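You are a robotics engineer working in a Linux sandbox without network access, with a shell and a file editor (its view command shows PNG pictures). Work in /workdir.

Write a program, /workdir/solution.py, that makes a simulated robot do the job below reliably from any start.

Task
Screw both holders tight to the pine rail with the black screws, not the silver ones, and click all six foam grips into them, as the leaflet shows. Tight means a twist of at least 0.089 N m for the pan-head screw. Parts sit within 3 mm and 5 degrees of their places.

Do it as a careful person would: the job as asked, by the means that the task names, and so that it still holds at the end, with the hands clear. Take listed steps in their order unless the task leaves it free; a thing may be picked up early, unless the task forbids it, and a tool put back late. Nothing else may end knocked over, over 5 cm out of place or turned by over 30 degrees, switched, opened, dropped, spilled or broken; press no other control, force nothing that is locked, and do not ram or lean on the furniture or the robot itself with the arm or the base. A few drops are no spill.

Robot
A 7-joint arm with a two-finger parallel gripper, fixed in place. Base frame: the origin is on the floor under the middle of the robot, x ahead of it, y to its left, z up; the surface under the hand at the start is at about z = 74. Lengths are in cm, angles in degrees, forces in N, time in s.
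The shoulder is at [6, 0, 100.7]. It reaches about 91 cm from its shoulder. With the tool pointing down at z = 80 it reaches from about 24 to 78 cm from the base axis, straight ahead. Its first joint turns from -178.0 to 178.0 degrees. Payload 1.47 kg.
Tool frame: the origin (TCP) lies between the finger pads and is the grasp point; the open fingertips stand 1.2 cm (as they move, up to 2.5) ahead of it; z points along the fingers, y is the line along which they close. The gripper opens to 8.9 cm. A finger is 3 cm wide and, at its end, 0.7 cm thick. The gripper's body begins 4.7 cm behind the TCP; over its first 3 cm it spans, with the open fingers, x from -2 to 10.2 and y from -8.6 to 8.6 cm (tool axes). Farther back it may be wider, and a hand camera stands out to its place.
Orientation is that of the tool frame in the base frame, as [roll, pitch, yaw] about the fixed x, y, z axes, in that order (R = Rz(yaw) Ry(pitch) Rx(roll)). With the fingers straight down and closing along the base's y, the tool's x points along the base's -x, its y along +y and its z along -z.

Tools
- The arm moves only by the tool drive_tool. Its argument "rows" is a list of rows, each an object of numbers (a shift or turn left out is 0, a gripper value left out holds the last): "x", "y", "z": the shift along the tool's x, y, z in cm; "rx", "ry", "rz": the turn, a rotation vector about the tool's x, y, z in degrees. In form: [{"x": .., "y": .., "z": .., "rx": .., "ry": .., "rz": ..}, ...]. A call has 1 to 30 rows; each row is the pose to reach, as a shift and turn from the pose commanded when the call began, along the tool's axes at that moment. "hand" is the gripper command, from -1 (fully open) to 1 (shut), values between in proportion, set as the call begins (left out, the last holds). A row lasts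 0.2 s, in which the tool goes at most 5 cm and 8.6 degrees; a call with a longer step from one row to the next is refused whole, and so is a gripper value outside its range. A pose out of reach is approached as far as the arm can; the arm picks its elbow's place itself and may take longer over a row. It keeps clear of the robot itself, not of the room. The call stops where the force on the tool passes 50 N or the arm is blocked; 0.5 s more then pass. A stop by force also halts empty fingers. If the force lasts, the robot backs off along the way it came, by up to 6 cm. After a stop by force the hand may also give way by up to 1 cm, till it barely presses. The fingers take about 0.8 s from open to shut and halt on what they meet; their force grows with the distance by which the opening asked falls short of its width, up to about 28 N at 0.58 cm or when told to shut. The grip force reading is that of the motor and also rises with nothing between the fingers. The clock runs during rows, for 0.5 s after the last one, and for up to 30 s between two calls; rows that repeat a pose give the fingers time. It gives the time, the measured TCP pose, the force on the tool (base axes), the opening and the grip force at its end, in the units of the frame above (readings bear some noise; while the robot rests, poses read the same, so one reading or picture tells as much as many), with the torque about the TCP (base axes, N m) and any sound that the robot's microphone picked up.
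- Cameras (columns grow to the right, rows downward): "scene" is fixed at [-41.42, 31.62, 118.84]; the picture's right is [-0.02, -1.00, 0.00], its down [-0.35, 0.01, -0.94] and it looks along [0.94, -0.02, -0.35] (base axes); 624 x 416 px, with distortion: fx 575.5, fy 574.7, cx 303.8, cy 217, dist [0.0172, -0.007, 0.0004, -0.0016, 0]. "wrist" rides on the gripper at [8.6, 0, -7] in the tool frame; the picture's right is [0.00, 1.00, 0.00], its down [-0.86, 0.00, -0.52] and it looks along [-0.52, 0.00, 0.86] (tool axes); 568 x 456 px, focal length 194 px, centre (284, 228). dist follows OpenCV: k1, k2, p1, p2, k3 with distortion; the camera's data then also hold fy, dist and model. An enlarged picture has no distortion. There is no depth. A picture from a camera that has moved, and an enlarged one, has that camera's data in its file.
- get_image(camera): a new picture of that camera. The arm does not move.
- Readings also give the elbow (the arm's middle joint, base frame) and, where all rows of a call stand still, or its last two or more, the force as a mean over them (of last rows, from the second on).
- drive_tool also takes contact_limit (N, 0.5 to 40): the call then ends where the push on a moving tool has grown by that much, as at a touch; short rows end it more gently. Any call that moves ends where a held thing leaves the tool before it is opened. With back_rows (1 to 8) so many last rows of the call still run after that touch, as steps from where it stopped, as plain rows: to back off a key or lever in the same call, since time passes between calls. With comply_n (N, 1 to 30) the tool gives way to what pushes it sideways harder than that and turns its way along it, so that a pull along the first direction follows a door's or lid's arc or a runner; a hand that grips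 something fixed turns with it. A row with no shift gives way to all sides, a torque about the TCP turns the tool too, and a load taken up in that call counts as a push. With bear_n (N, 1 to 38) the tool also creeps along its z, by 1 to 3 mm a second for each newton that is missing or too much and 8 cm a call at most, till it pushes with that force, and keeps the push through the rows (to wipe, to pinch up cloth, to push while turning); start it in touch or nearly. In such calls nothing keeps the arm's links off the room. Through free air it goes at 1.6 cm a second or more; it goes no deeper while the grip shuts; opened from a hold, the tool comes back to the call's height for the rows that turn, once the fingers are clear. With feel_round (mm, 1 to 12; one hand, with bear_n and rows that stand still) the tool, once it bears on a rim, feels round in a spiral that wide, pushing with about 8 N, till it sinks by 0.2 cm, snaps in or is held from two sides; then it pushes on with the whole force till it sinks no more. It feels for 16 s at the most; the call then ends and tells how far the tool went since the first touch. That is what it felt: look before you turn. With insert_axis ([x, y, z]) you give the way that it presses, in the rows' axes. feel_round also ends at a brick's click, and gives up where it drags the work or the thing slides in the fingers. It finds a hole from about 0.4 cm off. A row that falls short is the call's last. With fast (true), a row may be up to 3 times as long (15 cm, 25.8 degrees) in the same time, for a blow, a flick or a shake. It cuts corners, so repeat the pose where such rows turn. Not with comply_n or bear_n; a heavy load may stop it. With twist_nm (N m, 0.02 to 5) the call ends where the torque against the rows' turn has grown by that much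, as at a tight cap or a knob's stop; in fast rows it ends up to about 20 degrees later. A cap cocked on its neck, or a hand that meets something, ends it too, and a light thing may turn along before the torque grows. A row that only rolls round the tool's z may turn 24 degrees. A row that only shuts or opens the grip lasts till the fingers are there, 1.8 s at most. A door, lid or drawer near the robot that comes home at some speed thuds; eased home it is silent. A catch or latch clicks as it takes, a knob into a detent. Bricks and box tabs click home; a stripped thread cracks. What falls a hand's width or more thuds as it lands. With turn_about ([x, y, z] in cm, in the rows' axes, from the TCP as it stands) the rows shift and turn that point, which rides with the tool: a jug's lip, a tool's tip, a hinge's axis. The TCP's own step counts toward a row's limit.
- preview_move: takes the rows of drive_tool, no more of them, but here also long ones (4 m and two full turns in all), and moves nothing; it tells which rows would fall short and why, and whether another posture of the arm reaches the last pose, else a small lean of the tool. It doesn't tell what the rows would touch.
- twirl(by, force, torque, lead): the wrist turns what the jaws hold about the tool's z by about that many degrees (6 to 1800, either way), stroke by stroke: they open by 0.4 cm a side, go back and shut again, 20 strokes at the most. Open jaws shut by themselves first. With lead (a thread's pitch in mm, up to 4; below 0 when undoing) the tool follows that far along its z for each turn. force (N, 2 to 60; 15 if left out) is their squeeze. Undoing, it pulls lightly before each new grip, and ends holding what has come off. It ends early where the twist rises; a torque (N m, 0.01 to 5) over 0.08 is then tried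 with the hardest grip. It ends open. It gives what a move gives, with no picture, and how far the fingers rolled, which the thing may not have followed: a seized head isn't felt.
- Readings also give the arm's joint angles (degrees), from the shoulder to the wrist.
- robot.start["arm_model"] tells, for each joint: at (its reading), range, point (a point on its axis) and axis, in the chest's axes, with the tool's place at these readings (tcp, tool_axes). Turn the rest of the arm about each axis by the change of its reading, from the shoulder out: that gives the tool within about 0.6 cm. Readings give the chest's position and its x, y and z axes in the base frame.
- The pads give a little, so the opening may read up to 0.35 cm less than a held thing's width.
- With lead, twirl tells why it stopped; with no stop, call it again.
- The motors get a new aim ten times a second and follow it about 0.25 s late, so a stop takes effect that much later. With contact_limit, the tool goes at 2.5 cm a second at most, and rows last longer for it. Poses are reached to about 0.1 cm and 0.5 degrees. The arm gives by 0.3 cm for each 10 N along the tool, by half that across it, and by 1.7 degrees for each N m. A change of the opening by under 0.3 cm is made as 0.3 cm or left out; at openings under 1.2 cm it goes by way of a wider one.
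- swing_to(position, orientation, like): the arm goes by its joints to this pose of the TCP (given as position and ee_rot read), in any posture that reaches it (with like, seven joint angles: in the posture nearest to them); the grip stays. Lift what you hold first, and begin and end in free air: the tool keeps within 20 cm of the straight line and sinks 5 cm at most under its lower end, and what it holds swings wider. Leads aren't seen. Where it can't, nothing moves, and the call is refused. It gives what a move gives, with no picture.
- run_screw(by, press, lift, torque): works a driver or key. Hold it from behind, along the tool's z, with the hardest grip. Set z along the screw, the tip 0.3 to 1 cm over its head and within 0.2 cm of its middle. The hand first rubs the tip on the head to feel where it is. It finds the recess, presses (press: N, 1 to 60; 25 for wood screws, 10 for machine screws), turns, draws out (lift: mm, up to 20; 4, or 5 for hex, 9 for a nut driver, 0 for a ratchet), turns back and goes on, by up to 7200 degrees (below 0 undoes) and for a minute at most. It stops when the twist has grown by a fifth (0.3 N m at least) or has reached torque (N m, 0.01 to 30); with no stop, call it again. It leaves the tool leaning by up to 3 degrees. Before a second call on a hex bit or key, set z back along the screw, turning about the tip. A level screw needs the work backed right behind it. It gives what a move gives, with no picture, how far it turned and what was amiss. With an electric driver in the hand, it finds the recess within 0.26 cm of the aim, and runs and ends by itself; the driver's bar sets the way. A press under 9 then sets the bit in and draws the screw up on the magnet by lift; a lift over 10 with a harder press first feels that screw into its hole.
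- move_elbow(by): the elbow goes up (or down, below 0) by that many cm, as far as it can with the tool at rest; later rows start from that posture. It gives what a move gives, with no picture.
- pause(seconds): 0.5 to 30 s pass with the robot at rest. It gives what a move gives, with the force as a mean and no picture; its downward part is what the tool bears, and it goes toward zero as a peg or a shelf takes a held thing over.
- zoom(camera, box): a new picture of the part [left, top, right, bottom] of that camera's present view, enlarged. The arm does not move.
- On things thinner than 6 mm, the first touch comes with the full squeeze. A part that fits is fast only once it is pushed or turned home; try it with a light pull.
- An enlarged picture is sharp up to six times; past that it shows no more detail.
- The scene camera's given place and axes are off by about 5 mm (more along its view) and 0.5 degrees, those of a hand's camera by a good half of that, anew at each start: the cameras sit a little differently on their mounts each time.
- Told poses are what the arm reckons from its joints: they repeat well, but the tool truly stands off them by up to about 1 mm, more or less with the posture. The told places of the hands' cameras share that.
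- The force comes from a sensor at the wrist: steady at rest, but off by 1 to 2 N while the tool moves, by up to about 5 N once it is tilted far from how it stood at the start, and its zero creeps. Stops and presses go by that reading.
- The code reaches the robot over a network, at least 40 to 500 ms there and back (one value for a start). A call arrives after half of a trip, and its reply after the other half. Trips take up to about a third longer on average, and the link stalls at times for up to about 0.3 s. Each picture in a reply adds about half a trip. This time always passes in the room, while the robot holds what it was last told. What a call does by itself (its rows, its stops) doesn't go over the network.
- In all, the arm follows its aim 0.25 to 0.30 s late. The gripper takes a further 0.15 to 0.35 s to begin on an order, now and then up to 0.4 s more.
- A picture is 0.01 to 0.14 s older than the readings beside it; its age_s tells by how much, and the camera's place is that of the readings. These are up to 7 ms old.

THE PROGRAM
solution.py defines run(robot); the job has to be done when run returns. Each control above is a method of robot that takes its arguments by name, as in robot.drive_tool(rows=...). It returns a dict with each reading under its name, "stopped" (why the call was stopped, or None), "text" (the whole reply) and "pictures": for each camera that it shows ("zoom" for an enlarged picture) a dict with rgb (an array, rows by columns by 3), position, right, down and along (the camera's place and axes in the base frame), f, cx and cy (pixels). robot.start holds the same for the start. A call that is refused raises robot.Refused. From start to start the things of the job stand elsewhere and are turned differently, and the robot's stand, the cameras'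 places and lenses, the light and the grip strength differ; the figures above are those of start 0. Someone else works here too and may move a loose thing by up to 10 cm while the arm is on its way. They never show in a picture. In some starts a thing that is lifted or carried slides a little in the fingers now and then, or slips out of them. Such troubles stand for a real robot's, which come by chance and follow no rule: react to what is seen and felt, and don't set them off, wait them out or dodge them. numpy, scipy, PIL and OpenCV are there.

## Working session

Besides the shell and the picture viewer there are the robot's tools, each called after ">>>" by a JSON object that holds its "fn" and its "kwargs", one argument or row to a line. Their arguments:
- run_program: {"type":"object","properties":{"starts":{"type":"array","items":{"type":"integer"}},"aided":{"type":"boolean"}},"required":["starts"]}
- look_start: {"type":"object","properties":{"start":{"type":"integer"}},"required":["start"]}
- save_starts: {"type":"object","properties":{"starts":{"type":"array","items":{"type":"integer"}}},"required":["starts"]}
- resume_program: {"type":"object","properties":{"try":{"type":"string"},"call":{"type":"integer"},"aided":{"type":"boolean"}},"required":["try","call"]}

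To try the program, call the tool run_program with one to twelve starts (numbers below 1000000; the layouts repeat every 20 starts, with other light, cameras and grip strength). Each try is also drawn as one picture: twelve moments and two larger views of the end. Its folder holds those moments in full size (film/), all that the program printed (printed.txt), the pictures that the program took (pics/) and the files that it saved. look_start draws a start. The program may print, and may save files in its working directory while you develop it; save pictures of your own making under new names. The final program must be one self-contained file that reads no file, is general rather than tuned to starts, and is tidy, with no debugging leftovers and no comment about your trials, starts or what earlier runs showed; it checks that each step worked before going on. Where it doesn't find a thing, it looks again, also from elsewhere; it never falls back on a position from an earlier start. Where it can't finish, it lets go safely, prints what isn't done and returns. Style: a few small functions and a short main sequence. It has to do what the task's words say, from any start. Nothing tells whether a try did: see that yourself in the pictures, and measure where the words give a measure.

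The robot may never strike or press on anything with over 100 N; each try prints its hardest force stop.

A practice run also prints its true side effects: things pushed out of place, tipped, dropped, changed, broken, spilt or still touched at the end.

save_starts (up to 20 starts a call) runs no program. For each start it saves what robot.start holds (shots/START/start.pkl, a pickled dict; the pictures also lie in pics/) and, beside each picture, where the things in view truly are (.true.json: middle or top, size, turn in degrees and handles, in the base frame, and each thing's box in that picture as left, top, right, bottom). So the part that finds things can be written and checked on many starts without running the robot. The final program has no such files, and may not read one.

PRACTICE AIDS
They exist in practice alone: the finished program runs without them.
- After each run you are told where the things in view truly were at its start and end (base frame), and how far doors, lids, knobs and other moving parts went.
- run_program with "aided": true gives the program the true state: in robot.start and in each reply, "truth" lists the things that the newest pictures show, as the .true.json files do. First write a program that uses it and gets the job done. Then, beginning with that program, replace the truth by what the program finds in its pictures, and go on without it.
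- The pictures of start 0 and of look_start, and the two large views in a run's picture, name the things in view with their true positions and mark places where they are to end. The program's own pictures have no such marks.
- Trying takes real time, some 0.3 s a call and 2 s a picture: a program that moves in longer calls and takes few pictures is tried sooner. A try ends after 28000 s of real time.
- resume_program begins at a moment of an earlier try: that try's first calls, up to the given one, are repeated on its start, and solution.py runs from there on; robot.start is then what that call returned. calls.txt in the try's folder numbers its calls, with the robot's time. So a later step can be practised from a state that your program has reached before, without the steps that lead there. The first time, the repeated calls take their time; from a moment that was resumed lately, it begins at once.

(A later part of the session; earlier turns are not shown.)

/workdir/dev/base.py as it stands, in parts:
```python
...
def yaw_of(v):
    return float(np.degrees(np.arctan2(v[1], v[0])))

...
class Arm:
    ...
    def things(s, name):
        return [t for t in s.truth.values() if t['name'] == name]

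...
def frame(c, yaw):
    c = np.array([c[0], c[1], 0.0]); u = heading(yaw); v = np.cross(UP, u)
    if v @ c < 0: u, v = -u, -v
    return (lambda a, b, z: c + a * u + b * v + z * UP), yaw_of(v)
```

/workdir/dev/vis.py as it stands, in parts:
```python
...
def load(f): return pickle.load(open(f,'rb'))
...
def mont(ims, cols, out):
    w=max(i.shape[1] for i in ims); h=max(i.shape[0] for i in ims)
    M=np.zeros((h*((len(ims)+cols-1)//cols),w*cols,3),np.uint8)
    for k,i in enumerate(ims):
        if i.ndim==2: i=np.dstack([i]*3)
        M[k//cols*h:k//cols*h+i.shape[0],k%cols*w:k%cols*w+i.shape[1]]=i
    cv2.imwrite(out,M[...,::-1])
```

>>> {"fn": "run_program", "kwargs": {
  "starts": [10,11,12,13,14,15,16,17,18,19],
  "aided": true
}}

```text
start 10: the program ran to its end; ended at 36 s after 25 calls; force stops 0; side effects: none; picture: runs/011_start10/film.png
truly, at the start (base frame, cm): three-slot holder middle [24.1, 33.4, 77.0], turned -168.0 degrees; three-slot holder middle [39.5, 12.7, 77.0], turned -46.0 degrees; foam grip middle [50.4, 45.4, 75.3], turned 53.0 degrees; foam grip middle [30.7, 61.2, 75.3], turned 134.0 degrees; foam grip middle [23.3, 68.3, 75.3], turned -46.0 degrees; foam grip middle [23.7, 53.1, 75.3], turned 138.0 degrees; foam grip middle [37.9, 63.4, 75.3], turned -58.0 degrees; foam grip middle [41.8, 21.2, 75.3], turned -23.0 degrees; pan-head screw middle [70.2, -3.3, 74.3], turned 125.0 degrees; pan-head screw middle [49.9, 16.7, 74.3], turned -31.0 degrees; pan-head screw middle [54.3, 6.4, 74.3], turned -23.0 degrees; rack top rail middle [52.5, 28.1, 75.9], turned -45.0 degrees; leaflet middle [74.6, 41.6, 87.3], turned -43.0 degrees; electric cross screwdriver middle [80.4, 8.3, 89.9], turned -28.0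 degrees; way bar (green end pushed in: it drives in; red: o middle [80.2, 7.9, 84.8], slid to 0.5 (shut -0.5, open 0.5); electric cross screwdriver shaft middle [80.4, 8.4, 79.5], turned to 0.0 degrees (shut 0.0, open 360.0)
truly, at the end (base frame, cm): three-slot holder middle [24.1, 33.4, 77.0], turned -168.0 degrees; three-slot holder middle [39.5, 12.7, 77.0], turned -46.0 degrees; foam grip middle [50.4, 45.4, 75.3], turned 53.0 degrees; foam grip middle [30.7, 61.2, 75.3], turned 134.0 degrees; foam grip middle [23.3, 68.3, 75.3], turned -46.0 degrees; foam grip middle [23.7, 53.1, 75.3], turned 138.0 degrees; foam grip middle [37.9, 63.4, 75.3], turned -58.0 degrees; foam grip middle [41.8, 21.2, 75.3], turned -23.0 degrees; pan-head screw middle [70.2, -3.3, 74.3], turned 125.0 degrees; pan-head screw middle [49.9, 16.7, 74.3], turned -31.0 degrees; pan-head screw middle [54.3, 6.4, 74.3], turned -23.0 degrees; rack top rail middle [52.5, 28.1, 75.9], turned -45.0 degrees; leaflet middle [74.6, 41.6, 87.3], turned -43.0 degrees; way bar (green end pushed in: it drives in; red: o middle [80.2, 7.9, 84.8], slid to 0.5 (shut -0.5, open 0.5); electric cross screwdriver middle [80.4, 8.3, 89.9], turned -28.0 degrees; electric cross screwdriver shaft middle [80.4, 8.4, 79.5], turned to 0.0 degrees (shut 0.0, open 360.0)
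truly, parts that move: way bar (green end pushed in: it drives in; red: o slides from -5 (shut) to 5 (open) mm: 5 at the start, 5 to 5 on the way, 5 at the end; electric cross screwdriver shaft turns from 0 (shut) to 360 (open) degrees: 0 at the start, 0 to 0 on the way, 0 at the end

start 11: the program ran to its end; ended at 40 s after 27 calls; force stops 0; side effects: none; picture: runs/011_start11/film.png
truly, at the start (base frame, cm): three-slot holder middle [40.9, 25.6, 77.0], turned -42.0 degrees; three-slot holder middle [55.7, 7.4, 77.0], turned 6.0 degrees; foam grip middle [37.7, 60.2, 75.3], turned -104.0 degrees; foam grip middle [42.3, 53.2, 75.3], turned -104.0 degrees; foam grip middle [37.4, 43.4, 75.3], turned -120.0 degrees; foam grip middle [40.2, 33.2, 75.3], turned -133.0 degrees; foam grip middle [40.4, 15.8, 75.3], turned 116.0 degrees; foam grip middle [68.1, 34.2, 75.3], turned 105.0 degrees; pan-head screw middle [60.8, -5.7, 74.3], turned 150.0 degrees; pan-head screw middle [70.5, -14.2, 74.3], turned -16.0 degrees; pan-head screw middle [64.9, -9.3, 74.3], turned -159.0 degrees; pan-head screw middle [65.9, 12.1, 74.7], turned -107.0 degrees; boxed screw middle [24.9, 35.9, 74.7], turned 85.0 degrees; boxed screw middle [26.8, 37.8, 74.7], turned -147.0 degrees; boxed screw middle [23.7, 40.2, 74.7], turned -88.0 degrees; boxed screw middle [22.0, 38.5, 74.7], turned -102.0 degrees
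truly, at the end (base frame, cm): three-slot holder middle [40.9, 25.6, 77.0], turned -42.0 degrees; three-slot holder middle [55.7, 7.4, 77.0], turned 6.0 degrees; foam grip middle [37.7, 60.2, 75.3], turned -104.0 degrees; foam grip middle [42.3, 53.2, 75.3], turned -104.0 degrees; foam grip middle [37.4, 43.4, 75.3], turned -120.0 degrees; foam grip middle [40.2, 33.2, 75.3], turned -133.0 degrees; foam grip middle [40.4, 15.8, 75.3], turned 116.0 degrees; foam grip middle [68.1, 34.2, 75.3], turned 105.0 degrees; pan-head screw middle [60.8, -5.7, 74.3], turned 150.0 degrees; pan-head screw middle [70.5, -14.2, 74.3], turned -16.0 degrees; pan-head screw middle [64.9, -9.3, 74.3], turned -159.0 degrees; pan-head screw middle [65.9, 12.1, 74.7], turned -107.0 degrees; rack top rail middle [63.1, 24.5, 75.9], turned -45.0 degrees; leaflet middle [76.8, 47.9, 87.3], turned -39.0 degrees; screw block middle [76.2, -9.8, 75.1], turned -45.0 degrees; electric cross screwdriver middle [91.5, -6.2, 89.9], turned -20.0 degrees
truly, parts that move: way bar (green end pushed in: it drives in; red: o slides from -5 (shut) to 5 (open) mm: 5 at the start, 5 to 5 on the way, 5 at the end; electric cross screwdriver shaft turns from 0 (shut) to 360 (open) degrees: 0 at the start, 0 to 0 on the way, 0 at the end

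start 12: the program ran to its end; ended at 31 s after 25 calls; force stops 0; side effects: none; picture: runs/011_start12/film.png
truly, at the start (base frame, cm): three-slot holder middle [33.5, 29.8, 77.0], turned 64.0 degrees; three-slot holder middle [43.5, 20.1, 77.0], turned -147.0 degrees; foam grip middle [17.5, 65.0, 75.3], turned -100.0 degrees; foam grip middle [18.6, 37.7, 75.3], turned -66.0 degrees; foam grip middle [27.5, 46.1, 75.3], turned -49.0 degrees; foam grip middle [45.1, 57.0, 75.3], turned 72.0 degrees; foam grip middle [16.6, 45.7, 75.3], turned -115.0 degrees; foam grip middle [20.3, 78.7, 75.3], turned -137.0 degrees; pan-head screw middle [50.0, 14.5, 74.3], turned -53.0 degrees; pan-head screw middle [57.6, -2.7, 74.3], turned -117.0 degrees; rack top rail middle [49.0, 38.7, 75.9], turned -45.0 degrees; electric cross screwdriver middle [73.9, 13.0, 89.9], turned -56.0 degrees; way bar (green end pushed in: it drives in; red: o middle [73.5, 12.7, 84.8], slid to 0.5 (shut -0.5, open 0.5); electric cross screwdriver shaft middle [74.0, 13.0, 79.5], turned to 0.0 degrees (shut 0.0, open 360.0); screw block middle [62.1, 4.4, 75.1], turned -45.0 degrees; leaflet middle [71.4, 56.0, 87.3], turned -53.0 degrees
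truly, at the end (base frame, cm): three-slot holder middle [33.5, 29.8, 77.0], turned 64.0 degrees; three-slot holder middle [43.5, 20.1, 77.0], turned -147.0 degrees; foam grip middle [17.5, 65.0, 75.3], turned -100.0 degrees; foam grip middle [18.6, 37.7, 75.3], turned -66.0 degrees; foam grip middle [27.5, 46.1, 75.3], turned -49.0 degrees; foam grip middle [45.1, 57.0, 75.3], turned 72.0 degrees; foam grip middle [16.6, 45.7, 75.3], turned -115.0 degrees; foam grip middle [20.3, 78.7, 75.3], turned -137.0 degrees; pan-head screw middle [50.0, 14.5, 74.3], turned -53.0 degrees; pan-head screw middle [57.6, -2.7, 74.3], turned -117.0 degrees; rack top rail middle [49.0, 38.7, 75.9], turned -45.0 degrees; leaflet middle [71.4, 56.0, 87.3], turned -53.0 degrees; way bar (green end pushed in: it drives in; red: o middle [73.5, 12.7, 84.8], slid to 0.5 (shut -0.5, open 0.5); electric cross screwdriver middle [73.9, 13.0, 89.9], turned -56.0 degrees; electric cross screwdriver shaft middle [74.0, 13.0, 79.5], turned to 0.0 degrees (shut 0.0, open 360.0); tool block middle [74.0, 13.0, 77.5], turned -56.0 degrees
truly, parts that move: way bar (green end pushed in: it drives in; red: o slides from -5 (shut) to 5 (open) mm: 5 at the start, 5 to 5 on the way, 5 at the end; electric cross screwdriver shaft turns from 0 (shut) to 360 (open) degrees: 0 at the start, 0 to 0 on the way, 0 at the end

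start 13: the program ran to its end; ended at 29 s after 25 calls; force stops 0; side effects: none; picture: runs/011_start13/film.png
truly, at the start (base frame, cm): three-slot holder middle [26.0, 39.5, 77.0], turned 177.0 degrees; three-slot holder middle [41.1, 19.5, 77.0], turned 101.0 degrees; foam grip middle [9.6, 56.8, 75.3], turned 31.0 degrees; foam grip middle [33.7, 57.4, 75.3], turned -130.0 degrees; foam grip middle [29.4, 61.0, 75.3], turned -49.0 degrees; foam grip middle [37.5, 63.9, 75.3], turned 177.0 degrees; foam grip middle [54.7, 46.4, 75.3], turned -59.0 degrees; foam grip middle [26.3, 71.8, 75.3], turned -48.0 degrees; pan-head screw middle [54.3, 12.2, 74.3], turned 115.0 degrees; boxed screw middle [14.3, 46.5, 74.7], turned 85.0 degrees; boxed screw middle [16.2, 48.4, 74.7], turned -147.0 degrees; screw carton middle [13.6, 48.6, 74.8], turned -41.0 degrees; boxed screw middle [11.4, 49.1, 74.7], turned -102.0 degrees; boxed screw middle [13.1, 50.8, 74.7], turned -88.0 degrees; rack top rail middle [52.5, 35.1, 75.9], turned -45.0 degrees
truly, at the end (base frame, cm): three-slot holder middle [26.0, 39.5, 77.0], turned 177.0 degrees; three-slot holder middle [41.1, 19.5, 77.0], turned 101.0 degrees; foam grip middle [9.6, 56.8, 75.3], turned 31.0 degrees; foam grip middle [33.7, 57.4, 75.3], turned -130.0 degrees; foam grip middle [29.4, 61.0, 75.3], turned -49.0 degrees; foam grip middle [37.5, 63.9, 75.3], turned 177.0 degrees; foam grip middle [54.7, 46.4, 75.3], turned -59.0 degrees; foam grip middle [26.3, 71.8, 75.3], turned -48.0 degrees; pan-head screw middle [54.3, 12.2, 74.3], turned 115.0 degrees; rack top rail middle [52.5, 35.1, 75.9], turned -45.0 degrees; leaflet middle [73.0, 52.1, 87.3], turned -56.0 degrees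; way bar (green end pushed in: it drives in; red: o middle [85.5, 15.8, 84.8], slid to 0.5 (shut -0.5, open 0.5); electric cross screwdriver middle [85.9, 15.9, 89.9], turned -77.0 degrees; screw block middle [65.6, 0.8, 75.1], turned -45.0 degrees; tool block middle [86.1, 15.9, 77.5], turned -77.0 degrees; boxed screw middle [16.2, 48.4, 74.7], turned -147.0 degrees
truly, parts that move: way bar (green end pushed in: it drives in; red: o slides from -5 (shut) to 5 (open) mm: 5 at the start, 5 to 5 on the way, 5 at the end; electric cross screwdriver shaft turns from 0 (shut) to 360 (open) degrees: 0 at the start, 0 to 0 on the way, 0 at the end

start 14: the program ran to its end; ended at 30 s after 25 calls; force stops 0; side effects: none; picture: runs/011_start14/film.png
truly, at the start (base frame, cm): three-slot holder middle [32.9, 24.7, 77.0], turned 112.0 degrees; three-slot holder middle [49.8, 7.4, 77.0], turned -52.0 degrees; foam grip middle [30.1, 44.6, 75.3], turned 104.0 degrees; foam grip middle [24.5, 60.6, 75.3], turned -23.0 degrees; foam grip middle [28.5, 52.9, 75.3], turned -117.0 degrees; foam grip middle [56.4, 51.6, 75.3], turned 129.0 degrees; foam grip middle [21.4, 55.7, 75.3], turned -37.0 degrees; foam grip middle [38.7, 53.1, 75.3], turned 86.0 degrees; pan-head screw middle [49.3, -0.1, 74.3], turned -171.0 degrees; pan-head screw middle [56.2, -10.1, 74.3], turned 178.0 degrees; boxed screw middle [19.7, 37.8, 74.7], turned -147.0 degrees; boxed screw middle [17.8, 35.9, 74.7], turned 85.0 degrees; boxed screw middle [16.6, 40.2, 74.7], turned -88.0 degrees; screw carton middle [17.2, 38.0, 74.8], turned -41.0 degrees; boxed screw middle [15.0, 38.5, 74.7], turned -102.0 degrees; rack top rail middle [56.1, 24.5, 75.9], turned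 -45.0 degrees
truly, at the end (base frame, cm): three-slot holder middle [32.9, 24.7, 77.0], turned 112.0 degrees; three-slot holder middle [49.8, 7.4, 77.0], turned -52.0 degrees; foam grip middle [30.1, 44.6, 75.3], turned 104.0 degrees; foam grip middle [24.5, 60.6, 75.3], turned -23.0 degrees; foam grip middle [28.5, 52.9, 75.3], turned -117.0 degrees; foam grip middle [56.4, 51.6, 75.3], turned 129.0 degrees; foam grip middle [21.4, 55.7, 75.3], turned -37.0 degrees; foam grip middle [38.7, 53.1, 75.3], turned 86.0 degrees; pan-head screw middle [49.3, -0.1, 74.3], turned -171.0 degrees; pan-head screw middle [56.2, -10.1, 74.3], turned 178.0 degrees; pan-head screw middle [59.0, 11.1, 74.3], turned -110.0 degrees; rack top rail middle [56.1, 24.5, 75.9], turned -45.0 degrees; leaflet middle [80.6, 39.1, 87.3], turned -44.0 degrees; way bar (green end pushed in: it drives in; red: o middle [87.9, 3.4, 84.8], slid to 0.5 (shut -0.5, open 0.5); electric cross screwdriver middle [88.3, 3.5, 89.9], turned -78.0 degrees; screw block middle [69.2, -9.8, 75.1], turned -45.0 degrees
truly, parts that move: way bar (green end pushed in: it drives in; red: o slides from -5 (shut) to 5 (open) mm: 5 at the start, 5 to 5 on the way, 5 at the end; electric cross screwdriver shaft turns from 0 (shut) to 360 (open) degrees: 0 at the start, 0 to 0 on the way, 0 at the end

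start 15: the program ran to its end; ended at 34 s after 27 calls; force stops 0; side effects: none; picture: runs/011_start15/film.png
truly, at the start (base frame, cm): three-slot holder middle [36.9, 33.7, 77.0], turned 117.0 degrees; three-slot holder middle [50.8, 13.6, 77.0], turned -53.0 degrees; foam grip middle [26.7, 53.8, 75.3], turned 101.0 degrees; foam grip middle [16.3, 50.0, 75.3], turned -160.0 degrees; foam grip middle [51.7, 59.7, 75.3], turned 142.0 degrees; foam grip middle [35.0, 21.7, 75.3], turned 151.0 degrees; foam grip middle [39.7, 56.5, 75.3], turned 87.0 degrees; foam grip middle [58.1, 45.9, 75.3], turned 72.0 degrees; pan-head screw middle [58.7, -1.6, 74.3], turned 117.0 degrees; boxed screw middle [23.3, 41.4, 74.7], turned -147.0 degrees; boxed screw middle [21.4, 39.4, 74.7], turned 85.0 degrees; screw carton middle [20.7, 41.5, 74.8], turned -41.0 degrees; boxed screw middle [20.2, 43.7, 74.7], turned -88.0 degrees; boxed screw middle [18.5, 42.0, 74.7], turned -102.0 degrees; rack top rail middle [59.6, 28.1, 75.9], turned -45.0 degrees
truly, at the end (base frame, cm): three-slot holder middle [36.9, 33.7, 77.0], turned 117.0 degrees; three-slot holder middle [50.8, 13.6, 77.0], turned -53.0 degrees; foam grip middle [26.7, 53.8, 75.3], turned 101.0 degrees; foam grip middle [16.3, 50.0, 75.3], turned -160.0 degrees; foam grip middle [51.7, 59.7, 75.3], turned 142.0 degrees; foam grip middle [35.0, 21.7, 75.3], turned 151.0 degrees; foam grip middle [39.7, 56.5, 75.3], turned 87.0 degrees; foam grip middle [58.1, 45.9, 75.3], turned 72.0 degrees; pan-head screw middle [54.9, 17.4, 74.3], turned -115.0 degrees; pan-head screw middle [58.7, -1.6, 74.3], turned 117.0 degrees; rack top rail middle [59.6, 28.1, 75.9], turned -45.0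 degrees; leaflet middle [83.1, 43.5, 87.3], turned -44.0 degrees; way bar (green end pushed in: it drives in; red: o middle [80.0, -1.4, 84.8], slid to 0.5 (shut -0.5, open 0.5); electric cross screwdriver middle [80.3, -1.0, 89.9], turned -31.0 degrees; electric cross screwdriver shaft middle [80.3, -0.9, 79.5], turned to 0.0 degrees (shut 0.0, open 360.0); tool block middle [80.3, -0.9, 77.5], turned -31.0 degrees
truly, parts that move: way bar (green end pushed in: it drives in; red: o slides from -5 (shut) to 5 (open) mm: 5 at the start, 5 to 5 on the way, 5 at the end; electric cross screwdriver shaft turns from 0 (shut) to 360 (open) degrees: 0 at the start, 0 to 0 on the way, 0 at the end

start 16: the program ran to its end; ended at 32 s after 25 calls; force stops 0; side effects: none; picture: runs/011_start16/film.png
truly, at the start (base frame, cm): three-slot holder middle [40.9, 15.6, 77.0], turned 0.0 degrees; three-slot holder middle [54.6, -0.4, 77.0], turned 160.0 degrees; foam grip middle [35.7, 28.6, 75.3], turned 13.0 degrees; foam grip middle [36.8, 59.0, 75.3], turned -72.0 degrees; foam grip middle [38.0, 49.3, 75.3], turned 11.0 degrees; foam grip middle [45.0, 52.2, 75.3], turned 22.0 degrees; foam grip middle [55.3, 46.2, 75.3], turned -53.0 degrees; foam grip middle [18.6, 50.7, 75.3], turned 53.0 degrees; pan-head screw middle [69.9, -19.2, 74.3], turned -89.0 degrees; pan-head screw middle [87.0, -8.8, 74.3], turned -64.0 degrees; pan-head screw middle [64.0, -12.2, 74.3], turned -39.0 degrees; rack top rail middle [59.6, 21.0, 75.9], turned -45.0 degrees; screw block middle [72.7, -13.3, 75.1], turned -45.0 degrees; leaflet middle [79.9, 30.9, 87.3], turned -49.0 degrees; boxed screw middle [21.4, 32.4, 74.7], turned 85.0 degrees
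truly, at the end (base frame, cm): three-slot holder middle [40.9, 15.6, 77.0], turned 0.0 degrees; three-slot holder middle [54.6, -0.4, 77.0], turned 160.0 degrees; foam grip middle [35.7, 28.6, 75.3], turned 13.0 degrees; foam grip middle [36.8, 59.0, 75.3], turned -72.0 degrees; foam grip middle [38.0, 49.3, 75.3], turned 11.0 degrees; foam grip middle [45.0, 52.2, 75.3], turned 22.0 degrees; foam grip middle [55.3, 46.2, 75.3], turned -53.0 degrees; foam grip middle [18.6, 50.7, 75.3], turned 53.0 degrees; pan-head screw middle [69.9, -19.2, 74.3], turned -89.0 degrees; pan-head screw middle [69.6, -2.7, 74.3], turned -18.0 degrees; pan-head screw middle [87.0, -8.8, 74.3], turned -64.0 degrees; pan-head screw middle [64.0, -12.2, 74.3], turned -39.0 degrees; rack top rail middle [59.6, 21.0, 75.9], turned -45.0 degrees; leaflet middle [79.9, 30.9, 87.3], turned -49.0 degrees; screw block middle [72.7, -13.3, 75.1], turned -45.0 degrees; way bar (green end pushed in: it drives in; red: o middle [93.5, -1.1, 84.8], slid to 0.5 (shut -0.5, open 0.5)
truly, parts that move: way bar (green end pushed in: it drives in; red: o slides from -5 (shut) to 5 (open) mm: 5 at the start, 5 to 5 on the way, 5 at the end; electric cross screwdriver shaft turns from 0 (shut) to 360 (open) degrees: 0 at the start, 0 to 0 on the way, 0 at the end

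start 17: the program ran to its end; ended at 42 s after 25 calls; force stops 0; side effects: none; picture: runs/011_start17/film.png
truly, at the start (base frame, cm): three-slot holder middle [36.3, -19.9, 77.0], turned 0.0 degrees; three-slot holder middle [15.0, -39.3, 77.0], turned -115.0 degrees; foam grip middle [52.2, -13.8, 75.3], turned 99.0 degrees; foam grip middle [71.9, -18.2, 75.3], turned -14.0 degrees; foam grip middle [63.6, -11.6, 75.3], turned -158.0 degrees; foam grip middle [69.8, -31.7, 75.3], turned 135.0 degrees; foam grip middle [61.4, -32.9, 75.3], turned 89.0 degrees; foam grip middle [73.2, -27.2, 75.3], turned 167.0 degrees; pan-head screw middle [-6.7, -51.4, 74.3], turned 126.0 degrees; pan-head screw middle [0.9, -65.5, 74.3], turned 121.0 degrees; pan-head screw middle [15.5, -51.1, 74.3], turned 92.0 degrees; electric cross screwdriver middle [14.1, -79.1, 89.9], turned -114.0 degrees; screw block middle [0.8, -58.5, 75.1], turned -135.0 degrees; rack top rail middle [35.1, -45.5, 75.9], turned -135.0 degrees; way bar (green end pushed in: it drives in; red: o middle [13.7, -78.9, 84.8], slid to 0.5 (shut -0.5, open 0.5); electric cross screwdriver shaft middle [14.2, -79.1, 79.5], turned to 0.0 degrees (shut 0.0, open 360.0)
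truly, at the end (base frame, cm): three-slot holder middle [36.3, -19.9, 77.0], turned 0.0 degrees; three-slot holder middle [15.0, -39.3, 77.0], turned -115.0 degrees; foam grip middle [52.2, -13.8, 75.3], turned 99.0 degrees; foam grip middle [71.9, -18.2, 75.3], turned -14.0 degrees; foam grip middle [63.6, -11.6, 75.3], turned -158.0 degrees; foam grip middle [69.8, -31.7, 75.3], turned 135.0 degrees; foam grip middle [61.4, -32.9, 75.3], turned 89.0 degrees; foam grip middle [73.2, -27.2, 75.3], turned 167.0 degrees; pan-head screw middle [-6.7, -51.4, 74.3], turned 126.0 degrees; pan-head screw middle [0.9, -65.5, 74.3], turned 121.0 degrees; pan-head screw middle [15.5, -51.1, 74.3], turned 92.0 degrees; rack top rail middle [35.1, -45.5, 75.9], turned -135.0 degrees; leaflet middle [59.1, -60.3, 87.3], turned -126.0 degrees; screw block middle [0.8, -58.5, 75.1], turned -135.0 degrees; way bar (green end pushed in: it drives in; red: o middle [13.7, -78.9, 84.8], slid to 0.5 (shut -0.5, open 0.5); electric cross screwdriver middle [14.1, -79.1, 89.9], turned -114.0 degrees
truly, parts that move: way bar (green end pushed in: it drives in; red: o slides from -5 (shut) to 5 (open) mm: 5 at the start, 5 to 5 on the way, 5 at the end; electric cross screwdriver shaft turns from 0 (shut) to 360 (open) degrees: 0 at the start, 0 to 0 on the way, 0 at the end

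start 18: the program ran to its end; ended at 37 s after 27 calls; force stops 0; side effects: none; picture: runs/011_start18/film.png
truly, at the start (base frame, cm): three-slot holder middle [18.8, 69.6, 77.0], turned -138.0 degrees; three-slot holder middle [43.8, 22.0, 77.0], turned -78.0 degrees; foam grip middle [30.4, 63.3, 75.3], turned 69.0 degrees; foam grip middle [22.1, 57.5, 75.3], turned 175.0 degrees; foam grip middle [36.9, 72.1, 75.3], turned 129.0 degrees; foam grip middle [52.6, 64.8, 75.3], turned -57.0 degrees; foam grip middle [31.6, 39.5, 75.3], turned -24.0 degrees; foam grip middle [22.9, 42.8, 75.3], turned -65.0 degrees; boxed screw middle [14.3, 46.5, 74.7], turned 85.0 degrees; boxed screw middle [16.2, 48.4, 74.7], turned -147.0 degrees; boxed screw middle [11.4, 49.1, 74.7], turned -102.0 degrees; screw carton middle [13.6, 48.6, 74.8], turned -41.0 degrees; boxed screw middle [13.1, 50.8, 74.7], turned -88.0 degrees
truly, at the end (base frame, cm): three-slot holder middle [18.8, 69.6, 77.0], turned -138.0 degrees; three-slot holder middle [43.8, 22.0, 77.0], turned -78.0 degrees; foam grip middle [30.4, 63.3, 75.3], turned 69.0 degrees; foam grip middle [22.1, 57.5, 75.3], turned 175.0 degrees; foam grip middle [36.9, 72.1, 75.3], turned 129.0 degrees; foam grip middle [52.6, 64.8, 75.3], turned -57.0 degrees; foam grip middle [31.6, 39.5, 75.3], turned -24.0 degrees; foam grip middle [22.9, 42.8, 75.3], turned -65.0 degrees; rack top rail middle [52.5, 35.1, 75.9], turned -45.0 degrees; leaflet middle [75.1, 40.9, 87.3], turned -51.0 degrees; way bar (green end pushed in: it drives in; red: o middle [78.0, 6.6, 84.8], slid to 0.5 (shut -0.5, open 0.5); electric cross screwdriver middle [78.4, 6.9, 89.9], turned -46.0 degrees;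 screw block middle [65.6, 0.8, 75.1], turned -45.0 degrees; tool block middle [78.4, 7.0, 77.5], turned -46.0 degrees; boxed screw middle [16.2, 48.4, 74.7], turned -147.0 degrees
truly, parts that move: way bar (green end pushed in: it drives in; red: o slides from -5 (shut) to 5 (open) mm: 5 at the start, 5 to 5 on the way, 5 at the end; electric cross screwdriver shaft turns from 0 (shut) to 360 (open) degrees: 0 at the start, 0 to 0 on the way, 0 at the end

start 19: the program ran to its end; ended at 36 s after 27 calls; force stops 0; side effects: none; picture: runs/011_start19/film.png
truly, at the start (base frame, cm): three-slot holder middle [44.6, 11.7, 77.0], turned -142.0 degrees; three-slot holder middle [53.8, 0.4, 77.0], turned 96.0 degrees; foam grip middle [22.8, 46.1, 75.3], turned -123.0 degrees; foam grip middle [49.0, 49.2, 75.3], turned -56.0 degrees; foam grip middle [31.6, 22.7, 75.3], turned 65.0 degrees; foam grip middle [22.9, 59.7, 75.3], turned -177.0 degrees; foam grip middle [57.9, 39.0, 75.3], turned 121.0 degrees; foam grip middle [29.1, 35.8, 75.3], turned -59.0 degrees; boxed screw middle [19.7, 37.8, 74.7], turned -147.0 degrees; boxed screw middle [16.6, 40.2, 74.7], turned -88.0 degrees; boxed screw middle [17.8, 35.9, 74.7], turned 85.0 degrees; screw carton middle [17.2, 38.0, 74.8], turned -41.0 degrees; boxed screw middle [15.0, 38.5, 74.7], turned -102.0 degrees; rack top rail middle [56.1, 24.5, 75.9], turned -45.0 degrees
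truly, at the end (base frame, cm): three-slot holder middle [44.6, 11.7, 77.0], turned -142.0 degrees; three-slot holder middle [53.8, 0.4, 77.0], turned 96.0 degrees; foam grip middle [22.8, 46.1, 75.3], turned -123.0 degrees; foam grip middle [49.0, 49.2, 75.3], turned -56.0 degrees; foam grip middle [31.6, 22.7, 75.3], turned 65.0 degrees; foam grip middle [22.9, 59.7, 75.3], turned -177.0 degrees; foam grip middle [57.9, 39.0, 75.3], turned 121.0 degrees; foam grip middle [29.1, 35.8, 75.3], turned -59.0 degrees; rack top rail middle [56.1, 24.5, 75.9], turned -45.0 degrees; leaflet middle [76.9, 41.1, 87.3], turned -43.0 degrees; way bar (green end pushed in: it drives in; red: o middle [84.8, -0.4, 84.8], slid to 0.5 (shut -0.5, open 0.5); electric cross screwdriver middle [85.0, -0.1, 89.9], turned -34.0 degrees; electric cross screwdriver shaft middle [85.1, 0.0, 79.5], turned to 0.0 degrees (shut 0.0, open 360.0); screw block middle [69.2, -9.8, 75.1], turned -45.0 degrees; tool block middle [85.1, 0.0, 77.5], turned -34.0 degrees; boxed screw middle [19.7, 37.8, 74.7], turned -147.0 degrees
truly, parts that move: way bar (green end pushed in: it drives in; red: o slides from -5 (shut) to 5 (open) mm: 5 at the start, 5 to 5 on the way, 5 at the end; electric cross screwdriver shaft turns from 0 (shut) to 360 (open) degrees: 0 at the start, 0 to 0 on the way, 0 at the end
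```

```bash
cd /workdir; mkdir -p surv; for i in $(seq 0 19); do ln -sfn $(ls -d /workdir/runs/01[01]_start$i) surv/$i; done; cat > tmp/lay.py <<'E'
import sys; sys.path.insert(0,'dev')
from vis import *
for i in range(20):
    T=list(load(f'surv/{i}/truth.pkl').values()); G=lambda n:[t for t in T if t['name']==n]
    r=G('rack top rail')[0]; W,out=frame(r['centre'],r['yaw']); c=W(0,0,0); u=W(1,0,0)-c; v=W(0,1,0)-c
    L=lambda p:'(%.0f,%.0f)'%((np.array(p)-c)@u,(np.array(p)-c)@v); S=np.array([6,0,0])
    D=lambda t:np.linalg.norm((t['centre']-S)[:2])
    d=G('electric cross screwdriver')[0]; rel=(d['yaw']-yaw_of(d['centre']-S)+45)%90-45
    print(i,'sh',L(S),'drv',L(d['centre']),'D%.0f rel%.0f'%(D(d),rel),[t['now'] for t in T if t['name'].startswith('way')],'scr',' '.join(L(t['centre'])+('D%.0f'%D(t) if D(t)>69 else '')+('t%d'%t['tilt'] if t['tilt']!=81 else '') for t in G('pan-head screw')),'foamD',[round(D(t)) for t in G('foam grip') if D(t)>70],len(G('foam grip')),'holdD',[round(D(t)) for t in G('three-slot holder') if D(t)>60])
E
python3 tmp/lay.py
```

```text
0 sh (-23,-53) drv (40,1) D83 rel-12 [0.5] scr (33,-9)D71 (28,-10) (21,-18) (26,-7) foamD [71] 6 holdD []
1 sh (-8,-58) drv (30,12) D80 rel-28 [0.5] scr (21,-18) (13,-12) (18,-9) (26,-21) foamD [71, 74] 6 holdD []
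2 sh (-8,-53) drv (36,8) D75 rel-34 [0.5] scr (47,-5)D72 (17,-12) (35,-2) (30,-1) foamD [74] 6 holdD []
3 sh (2,-58) drv (34,7) D72 rel-38 [0.5] scr (43,-21) (7,-24) (40,-4) (45,-10) foamD [75, 80] 6 holdD []
4 sh (-3,-53) drv (32,14) D76 rel4 [0.5] scr (14,-16) (42,-6) (13,-21) (46,-23) foamD [75, 74] 6 holdD [64]
5 sh (-13,-53) drv (34,7) D76 rel36 [0.5] scr (22,-13) (46,-24) (-2,-22) (17,-15) foamD [76] 6 holdD []
6 sh (-13,-53) drv (36,-1) D72 rel39 [0.5] scr (24,-14) (0,-24) (9,-23) (23,-18) foamD [74, 82] 6 holdD []
7 sh (-23,-53) drv (36,8) D85 rel17 [0.5] scr (8,-9) (24,-23) (39,-8)D77 (16,-10) foamD [] 6 holdD []
8 sh (-7,-51) drv (36,1) D67 rel-26 [0.5] scr (13,-8) (38,-11) (31,-9) (27,-2) foamD [70] 6 holdD []
9 sh (2,-58) drv (35,4) D70 rel-39 [0.5] scr (9,-12) (12,-17) (14,6)t116 (47,-11) foamD [84, 80] 6 holdD []
10 sh (-13,-53) drv (34,6) D75 rel-34 [0.5] scr (44,-4)D75 (35,-10) (6,-10) (17,-14) foamD [70, 71] 6 holdD []
11 sh (-23,-58) drv (42,-2) D86 rel-16 [0.5] scr (20,-23) (33,-22) (25,-23) (11,-7)t58 foamD [71] 6 holdD []
12 sh (-3,-58) drv (36,-1) D69 rel23 [0.5] scr (49,-16) (35,-23) (18,-16) (23,-10) foamD [80] 6 holdD []
13 sh (-8,-58) drv (37,10) D81 rel2 [0.5] scr (17,-15) (40,-22) (45,-24) (25,-10) foamD [71, 75] 6 holdD []
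14 sh (-18,-53) drv (38,8) D82 rel10 [0.5] scr (13,-22) (25,-24) (12,-7) (41,-10)D73 foamD [72] 6 holdD []
15 sh (-18,-58) drv (35,-6) D74 rel-30 [0.5] scr (20,-22) (4,-11) (17,-11) (30,-24) foamD [75] 6 holdD []
16 sh (-23,-53) drv (39,9) D88 rel-13 [0.5] scr (36,-21) (40,-2)D81 (27,-20) (24,-10) foamD [] 6 holdD []
17 sh (-12,-53) drv (39,9) D80 rel-30 [0.5] scr (34,-25) (38,-10) (18,-10) (49,-19) foamD [71, 72] 6 holdD []
18 sh (-8,-58) drv (38,-2) D73 rel39 [0.5] scr (15,-9) (21,-13) (35,-24) (49,-14)D72 foamD [78, 80] 6 holdD [71]
19 sh (-18,-53) drv (38,3) D79 rel-34 [0.5] scr (34,-6)D70 (31,-10) (36,-22) (31,-6) foamD [] 6 holdD []
```

```bash
cd /workdir; cat > tmp/g.py <<'E'
import sys; sys.path.insert(0,'dev')
from vis import *
P=lambda i,n:load(f'surv/{i}/{n}.pkl')['pic']['rgb']
mont([P(9,'view2z'),P(11,'view2z'),P(14,'view2z'),P(2,'view3z'),P(8,'view3z'),P(12,'view3z')],3,'tmp/a.png')
E
python3 tmp/g.py
```

```text
(no output)
```

View /workdir/tmp/a.png

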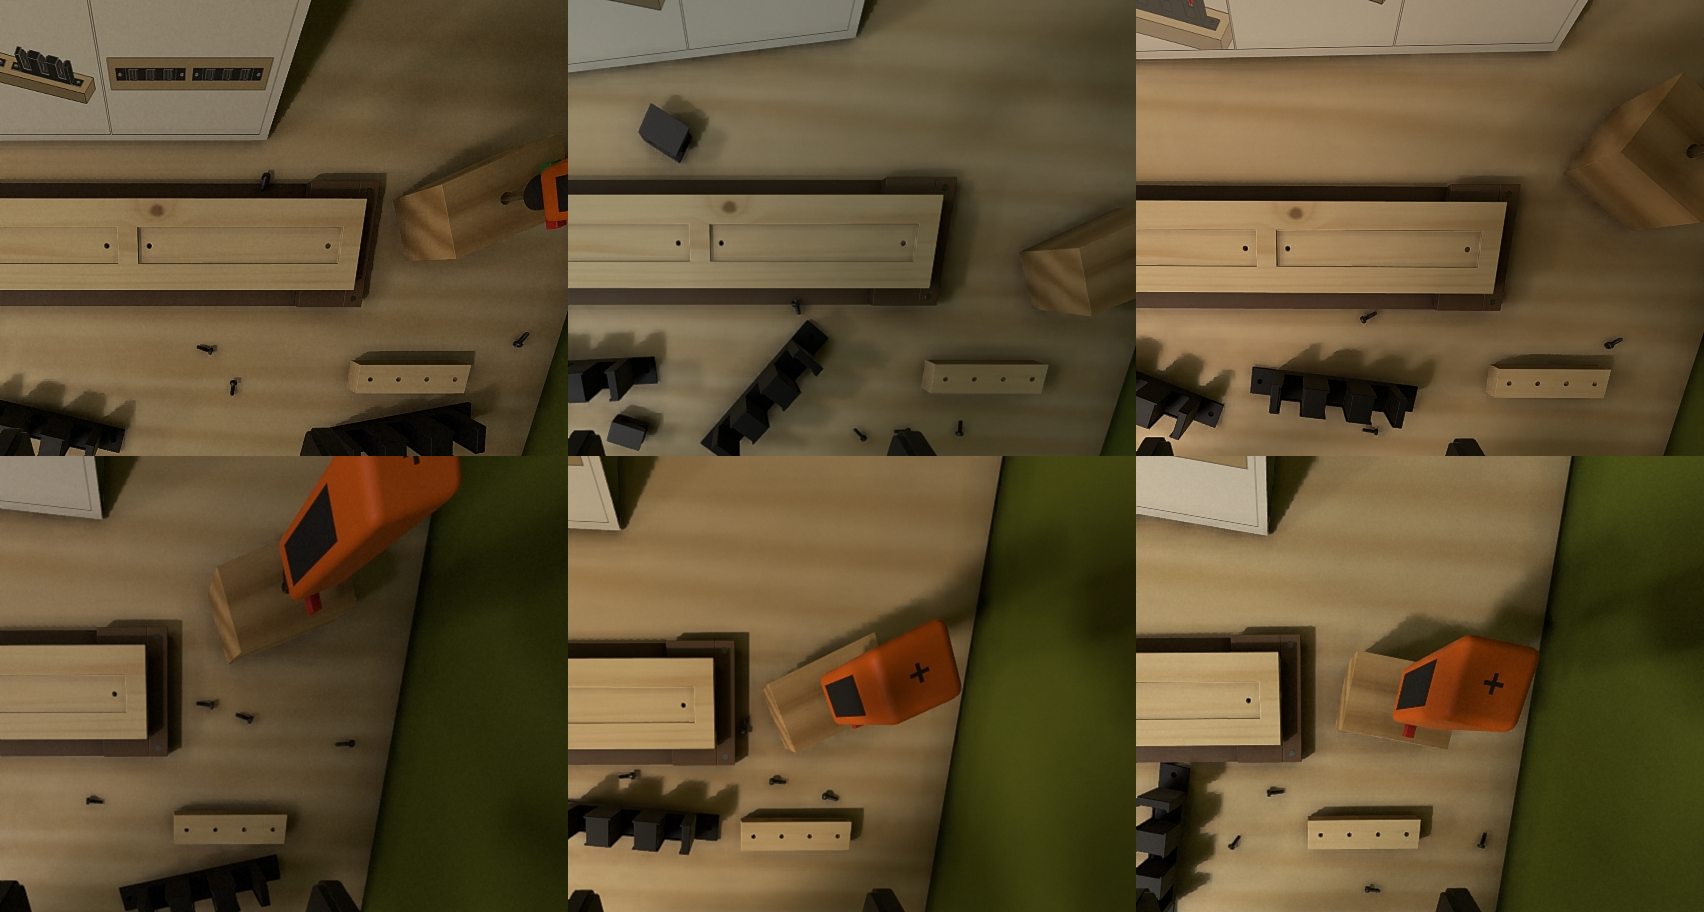

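```bash
cd /workdir; mkdir -p src; cat > src/a_geometry.py <<'E'
import itertools

import cv2
import numpy as np
from scipy.optimize import least_squares
from scipy.spatial.transform import Rotation

# ---------------------------------------------------------------- geometry
# Lengths are in cm, angles in degrees; a pose is a 4 x 4 matrix.

X, Y, Z = np.eye(3)
inverse, norm = np.linalg.inv, np.linalg.norm


def heading(yaw):
    return np.array([np.cos(np.radians(yaw)), np.sin(np.radians(yaw)), 0.0])


def yaw_of(vector):
    return np.degrees(np.arctan2(vector[1], vector[0]))


def wrap(angle, period=360):
    return (angle + period / 2) % period - period / 2


def shift(vector):
    pose = np.eye(4)
    pose[:3, 3] = vector
    return pose


def turn(vector):
    pose = np.eye(4)
    pose[:3, :3] = cv2.Rodrigues(np.radians(np.array(vector, float)))[0]
    return pose


def turn_of(pose):
    return Rotation.from_matrix(pose[:3, :3]).as_rotvec(degrees=True)


def origin(pose):
    return pose[:3, 3]


def axis(pose, vector):
    return pose[:3, :3] @ vector


def apply(pose, points):
    return np.asarray(points) @ pose[:3, :3].T + pose[:3, 3]


def level(point, yaw):
    return shift(point) @ turn(yaw * Z)


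def hand_at(point, yaw, lean=0.0, spot=(0, 0, 0)):
    """Tool pose with its `spot` at `point`, the camera side toward `yaw`, the fingers leaning that way."""
    return level(point, yaw) @ turn(180 * X) @ turn(lean * Y) @ shift(-np.array(spot))


def box(xs, ys, zs):
    return np.array(list(itertools.product(xs, ys, zs)), float)


def prism(outline, ys):
    return np.array([(x, y, z) for x, z in outline for y in ys], float)


def lathe(*rings):
    return np.array([radius * heading(a) + z * Z for radius, z in rings for a in range(0, 360, 20)])


E
cat > src/b_shapes.py <<'E'
# ---------------------------------------------------------------- shapes, as lists of convex pieces

# The rail's frame: x along it to the right, y away from the robot, z up from the bench top.
RAIL_TOP, SEAT = 3.8, 3.5
HOLDER_AT, HOLE_AT, SLOT_AT = (-11.6, 11.6), (-9.4, 9.4), (-5.2, 0.0, 5.2)
# A holder's origin is under its middle.
HOLDER_TOP, TAB = 6.0, 0.3
HOLDER = [box((-10.4, 10.4), (-1.7, 1.7), (0, TAB)), box((-7.45, 7.45), (-1.7, 1.7), (0, 1.9))] + [
    box((side * a, side * b), (-1.7, 1.7), (0, HOLDER_TOP))
    for side in (-1, 1) for a, b in ((1.15, 4.05), (6.35, 7.45))]
# A foam grip's origin is its middle; z points to the notch, y runs along the notch.
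FOAM = [prism([(side * x, z) for x, z in ((0, -2.1), (1.1, -2.1), (1.3, -1.9), (1.3, 2.1), (0.75, 2.1), (0, 1.0))],
              (-1.4, 1.4)) for side in (-1, 1)]
# A screw's origin is the middle of its head; z points away from the tip.
SCREW_TIP = 1.82
SCREW = [lathe((0.45, -0.22), (0.45, 0.1), (0.35, 0.22)), lathe((0.235, -0.22), (0.235, -1.68), (0.16, -SCREW_TIP))]
# The driver's origin is the tip of its bit; z points up the handle.


def fingertip(width):
    """How far the fingertips stand ahead of the TCP at an opening."""
    return np.interp(width, (0, 2.8, 4, 6, 7.5, 8.87), (2.5, 2.52, 2.44, 2.12, 1.72, 1.2))


def hand_shape(width):
    inner, tip = width / 2, fingertip(width)
    pieces = [prism(((-2.2, -4.7), (2.2, -4.7), (3.7, -15), (-3.7, -15)), (-5.1, 5.1))]
    for side in (-1, 1):
        plate = ((-1.5, tip - 3.8), (1.5, tip - 3.8), (1.5, tip - .2), (1.3, tip), (-1.3, tip), (-1.5, tip - .2))
        knuckle = box((-.7, .7), (inner * .77 + 5.3,), (tip - 6.2, tip - 7.2))
        pieces += [piece * (1, side, 1) for piece in (
            prism(plate, (inner, inner + .7)),
            box((-.75, .75), (inner + .7, inner + 1.4), (tip - 3.8, tip - .8)),
            box((-1.3, 1.3), (inner + .2, inner + 1.7), (tip - 3.8, tip - 7)),
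            np.vstack([knuckle, box((-.8, .8), (inner + 1.5,), (tip - 3.9, tip - 7.2))]))]
    return pieces


E
cat > src/d_vision.py <<'E'
# ---------------------------------------------------------------- pictures


class View:
    """A picture and its camera. `mount` corrects the told camera: shifts and turns in its own axes."""

    def __init__(self, picture, mount, tool, width):
        self.picture, self.tool, self.width = picture, tool, width
        told = np.array([picture['right'], picture['down'], picture['along']])
        self.eye = picture['position'] + mount[:3] @ told
        self.axes = turn(mount[3:])[:3, :3].T @ told
        self.f, self.middle = picture['f'], np.array([picture['cx'], picture['cy']]) - 0.5
        self.rgb = picture['rgb']

    def pixels(self, points):
        seen = (points - self.eye) @ self.axes.T
        return seen[..., :2] / np.maximum(seen[..., 2:], 0.5) * self.f + self.middle

    def mask(self, shape, pose, grow=0):
        mask = np.zeros(self.rgb.shape[:2], np.uint8)
        for piece in shape:
            hull = cv2.convexHull(np.int32(self.pixels(apply(pose, piece)) * 8))
            cv2.fillConvexPoly(mask, hull, 1, shift=3)
        return cv2.dilate(mask, np.ones((2 * grow + 1,) * 2, np.uint8))

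    def clear(self):
        """1 where the hand hides nothing."""
        return 1 - self.mask(hand_shape(self.width), self.tool, round(2 + self.f / 200))

    def grey(self):
        return cv2.GaussianBlur(self.rgb.mean(2, dtype=np.float32), (0, 0), 0.8)

    def logs(self):
        return np.log(cv2.GaussianBlur(np.float32(self.rgb), (0, 0), 1.0) + 8).transpose(2, 0, 1)

    def woodiness(self):
        """High on wood, lit or shaded; low on black and grey things."""
        red, _, blue = self.logs()
        return red - 0.65 * blue


def sample(image, pixels):
    return cv2.remap(image, np.float32(pixels), None, cv2.INTER_LINEAR)


def grid(pose, half_x, half_y, step):
    """Points on the xy plane of a pose; rows run along y, columns along x."""
    xs, ys = (np.arange(-round(half / step), round(half / step) + 1) * step for half in (half_x, half_y))
    return apply(pose, xs[None, :, None] * X + ys[:, None, None] * Y)


def find_hole(view, near, radius, reach):
    """The middle of a dark round hole in the level plane through `near`, and how clear its rim is (0 to 1)."""
    step = radius / 25
    points = grid(shift(near), reach + radius, reach + radius, step)
    down, right = np.gradient(cv2.GaussianBlur(np.log(sample(view.grey(), view.pixels(points)) + 15), (0, 0), 1.2))
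    score = 0
    for x, y, _ in map(heading, range(0, 360, 10)):
        rim = np.tanh((right * x + down * y) / 0.06)
        score += cv2.warpAffine(rim, np.float32([[1, 0, -25 * x], [0, 1, -25 * y]]), rim.shape) / 36
    return points[np.unravel_index(score.argmax(), score.shape)], score.max()


def outline(view, shape, pose, clear):
    """Visible points on a shape's outline: in the shape's frame, in pixels, and their outward normals."""
    found = []
    for piece in shape:
        corners = view.pixels(apply(pose, piece))
        ring = cv2.convexHull(np.float32(corners), returnPoints=False)[:, 0]
        ring = np.r_[ring, ring[0]]
        sides = np.diff(corners[ring], axis=0)
        lengths = norm(sides, axis=1) + 1e-9
        places = np.interp(np.arange(1, lengths.sum() - .1, 3), np.r_[0, lengths.cumsum()], np.arange(len(ring)))
        side, part = places.astype(int), places[:, None] % 1
        normals = sides[side, ::-1] * (1, -1) / lengths[side, None]
        found.append(np.c_[piece[ring[side]] * (1 - part) + piece[ring[side + 1]] * part, normals])
    points, normals = np.hsplit(np.vstack(found + [np.zeros((1, 5))]), [3])
    pixels = view.pixels(apply(pose, points))
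    keep = sample(clear & ~view.mask(shape, pose), [pixels + 2.5 * normals])[0] & sample(clear, [pixels])[0] > 0
    return points[keep], pixels[keep], normals[keep]


def find_steps(image, pixels, normals, reach):
    """Along each normal, where the image rises most steeply, and how steeply."""
    along = np.arange(-np.ceil(reach) - 1, np.ceil(reach) + 1.1, 0.5)
    lines = pixels[:, None] + along[None, :, None] * normals[:, None]
    profile = sum(sample(image, lines + k * normals[:, None, ::-1] * (1, -1)) for k in (-1.2, 0, 1.2)) / 3
    slope, along = (profile[:, 2:] - profile[:, :-2]), along[1:-1]
    best = (slope * np.exp(-0.5 * (along / reach) ** 2))[:, 1:-1].argmax(1) + 1
    before, peak, after = (slope[np.arange(len(best)), best + k] for k in (-1, 0, 1))
    return along[best] + np.clip(0.25 * (after - before) / np.maximum(2 * peak - before - after, 1e-6), -.5, .5), peak


def fit_outline(views, shape, guess, slack, reach, tone=View.woodiness):
    """Fit a shape, lower in `tone` than its background, to its outline in the views.

    `slack` tells how far the guess may be off (shifts and turns in the shape's axes), `reach` how far to
    look for the outline. Returns the pose and the share of the outline that was found there.
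    """
    def posed(change):
        return guess @ shift(change[:3] * slack[:3]) @ turn(change[3:] * slack[3:])

    def misses(change):
        pose = posed(change)
        return np.concatenate([((view.pixels(apply(pose, points)) - marks) * normals).sum(1)
                               for view, points, marks, normals in edges])

    layers = [(view, view.clear(), tone(view), view.grey()) for view in views]
    change, share = np.zeros(6), 0.0
    for part in (1, 1, 0.5, 0.25, 0.1, 0):
        edges, spreads, count = [], [], 0
        for view, clear, toned, grey in layers:
            points, pixels, normals = outline(view, shape, posed(change), clear)
            if len(points):
                span = max(2.5, part * reach * view.f / norm(origin(guess) - view.eye))
                by_grey = part == 0 and tone is View.woodiness
                offsets, slopes = find_steps(grey if by_grey else toned, pixels, normals, span)
                sharp = slopes > (1.2 if by_grey else 0.025)
                edges.append((view, points[sharp], (pixels + offsets[:, None] * normals)[sharp], normals[sharp]))
                spreads += [span / 3] * sharp.sum()
                count += len(points)
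        if len(spreads) < 8:
            return guess, 0.0
        for _ in range(3):
            miss = misses(change)
            slopes = np.array([(misses(change + 1e-3 * step) - miss) * 1e3 for step in np.eye(6)])
            weighted = slopes / (np.square(spreads) + miss ** 2) / 8
            change = change - np.linalg.solve(weighted @ slopes.T + np.eye(6), weighted @ miss + change)
        share = (np.abs(misses(change)) < 1.5).sum() / count
    return posed(change), share


E
cat > dev/lib.py <<'E'
import sys, glob, pickle, time
for f in sorted(glob.glob('/workdir/src/*.py')): exec(compile(open(f).read(), f, 'exec'))
np.set_printoptions(precision=2, suppress=True, linewidth=170)
def load(f): return pickle.load(open(f,'rb'))
def oldview(f, mount=np.zeros(6)):
    d=load(f); T=np.eye(4); T[:3,:3]=d['R']; T[:3,3]=d['p']
    return View(d['pic'],np.array(mount),T,d['rep']['gripper_width'])
def mont(ims, cols, out, scale=1):
    w=max(i.shape[1] for i in ims); h=max(i.shape[0] for i in ims)
    M=np.zeros((h*((len(ims)+cols-1)//cols),w*cols,3),np.uint8)
    for k,i in enumerate(ims):
        if i.ndim==2: i=np.dstack([i]*3)
        M[k//cols*h:k//cols*h+i.shape[0],k%cols*w:k%cols*w+i.shape[1]]=np.clip(i,0,255)
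    if scale!=1: M=cv2.resize(M,None,fx=scale,fy=scale,interpolation=cv2.INTER_AREA)
    cv2.imwrite(out,M[...,::-1])
def draw(view, *items, gamma=.6):
    im=np.ascontiguousarray((255*(view.rgb/255.)**gamma).astype(np.uint8))
    for k,(shape,pose) in enumerate(items):
        _,px,n=outline(view,shape,pose,np.ones(im.shape[:2],np.uint8))
        for p in np.round(px).astype(int):
            if 0<=p[0]<im.shape[1] and 0<=p[1]<im.shape[0]: im[p[1],p[0]]=[(255,0,0),(0,255,0),(0,128,255)][k%3]
    return im
M1=np.array([-0.098, 0.058, 0.422, 0.371, -0.016, 0.299])
E
cat > tmp/t.py <<'E'
exec(open('dev/lib.py').read())
D='runs/006_start1/'
ims=[]
vs=[oldview(D+n+'.pkl',M1) for n in ['holder_top','holder_side','holder_side1','holder_top-1']]
t=time.time()
T,q=fit_outline(vs,HOLDER,level([26.4,31.5,74],-50),np.array([1,1,.3,0,0,5]),.8); print(origin(T),yaw_of(axis(T,X)),q,time.time()-t)
ims+=[draw(v,(HOLDER,T),(hand_shape(v.width),v.tool)) for v in vs[1:]]
v=vs[2]
g=grid(T@shift([6,-1.7,3])@turn(-90*X),5.6,4.5,.02); im=(255*(sample(v.rgb,v.pixels(g))/255.)**.5).astype(np.uint8); im[25::50,::3]=(0,255,255); im[::3,30::50]=(0,255,255); ims[0]=im
vs=[oldview(D+n+'.pkl',M1) for n in ['screw_top','screw_side']]
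G=level([54.4,8.2,74.47],78+10)@turn(81*Y)
T,q=fit_outline(vs,SCREW,G,np.array([.5,.5,.5,20,20,0]),.3); print(origin(T),axis(T,Z),q)
ims+=[draw(v,(SCREW,T)) for v in vs[1:]]
D='runs/005_start1/'
vs=[oldview(D+n+'.pkl',M1) for n in ['foam_top','foam_side']]
for y in (130,-50):
    T,q=fit_outline(vs,FOAM,level([11.2,62.2,75.3],y+5)@turn(90*Y),np.array([.1,1,1,10,0,0]),.6); print(origin(T),yaw_of(axis(T,Z)),q)
    ims+=[draw(vs[1],(FOAM,T))]
mont(ims,3,'tmp/a.png')
E
python3 tmp/t.py
```

```text
[26.26 31.79 74.1 ] -52.54303402958459 0.8340399757722592 0.08813834190368652Traceback (most recent call last):
  File "/workdir/tmp/t.py", line 7, in <module>
    ims+=[draw(v,(HOLDER,T),(hand_shape(v.width),v.tool)) for v in vs[1:]]
          ~~~~^^^^^^^^^^^^^^^^^^^^^^^^^^^^^^^^^^^^^^^^^^^
  File "<string>", line 19, in draw
  File "/workdir/src/d_vision.py", line 79, in outline
    keep = sample(clear & ~view.mask(shape, pose), [pixels + 2.5 * normals])[0] & sample(clear, [pixels])[0] > 0
           ~~~~~~^^^^^^^^^^^^^^^^^^^^^^^^^^^^^^^^^^^^^^^^^^^^^^^^^^^^^^^^^^^
  File "/workdir/src/d_vision.py", line 43, in sample
    return cv2.remap(image, np.float32(pixels), None, cv2.INTER_LINEAR)
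           ~~~~~~~~~^^^^^^^^^^^^^^^^^^^^^^^^^^^^^^^^^^^^^^^^^^^^^^^^^^^
cv2.error: OpenCV(4.12.0) /io/opencv/modules/imgproc/src/imgwarp.cpp:1713: error: (-215:Assertion failed) dst.cols < SHRT_MAX && dst.rows < SHRT_MAX && src.cols < SHRT_MAX && src.rows < SHRT_MAX in function 'remap'
```

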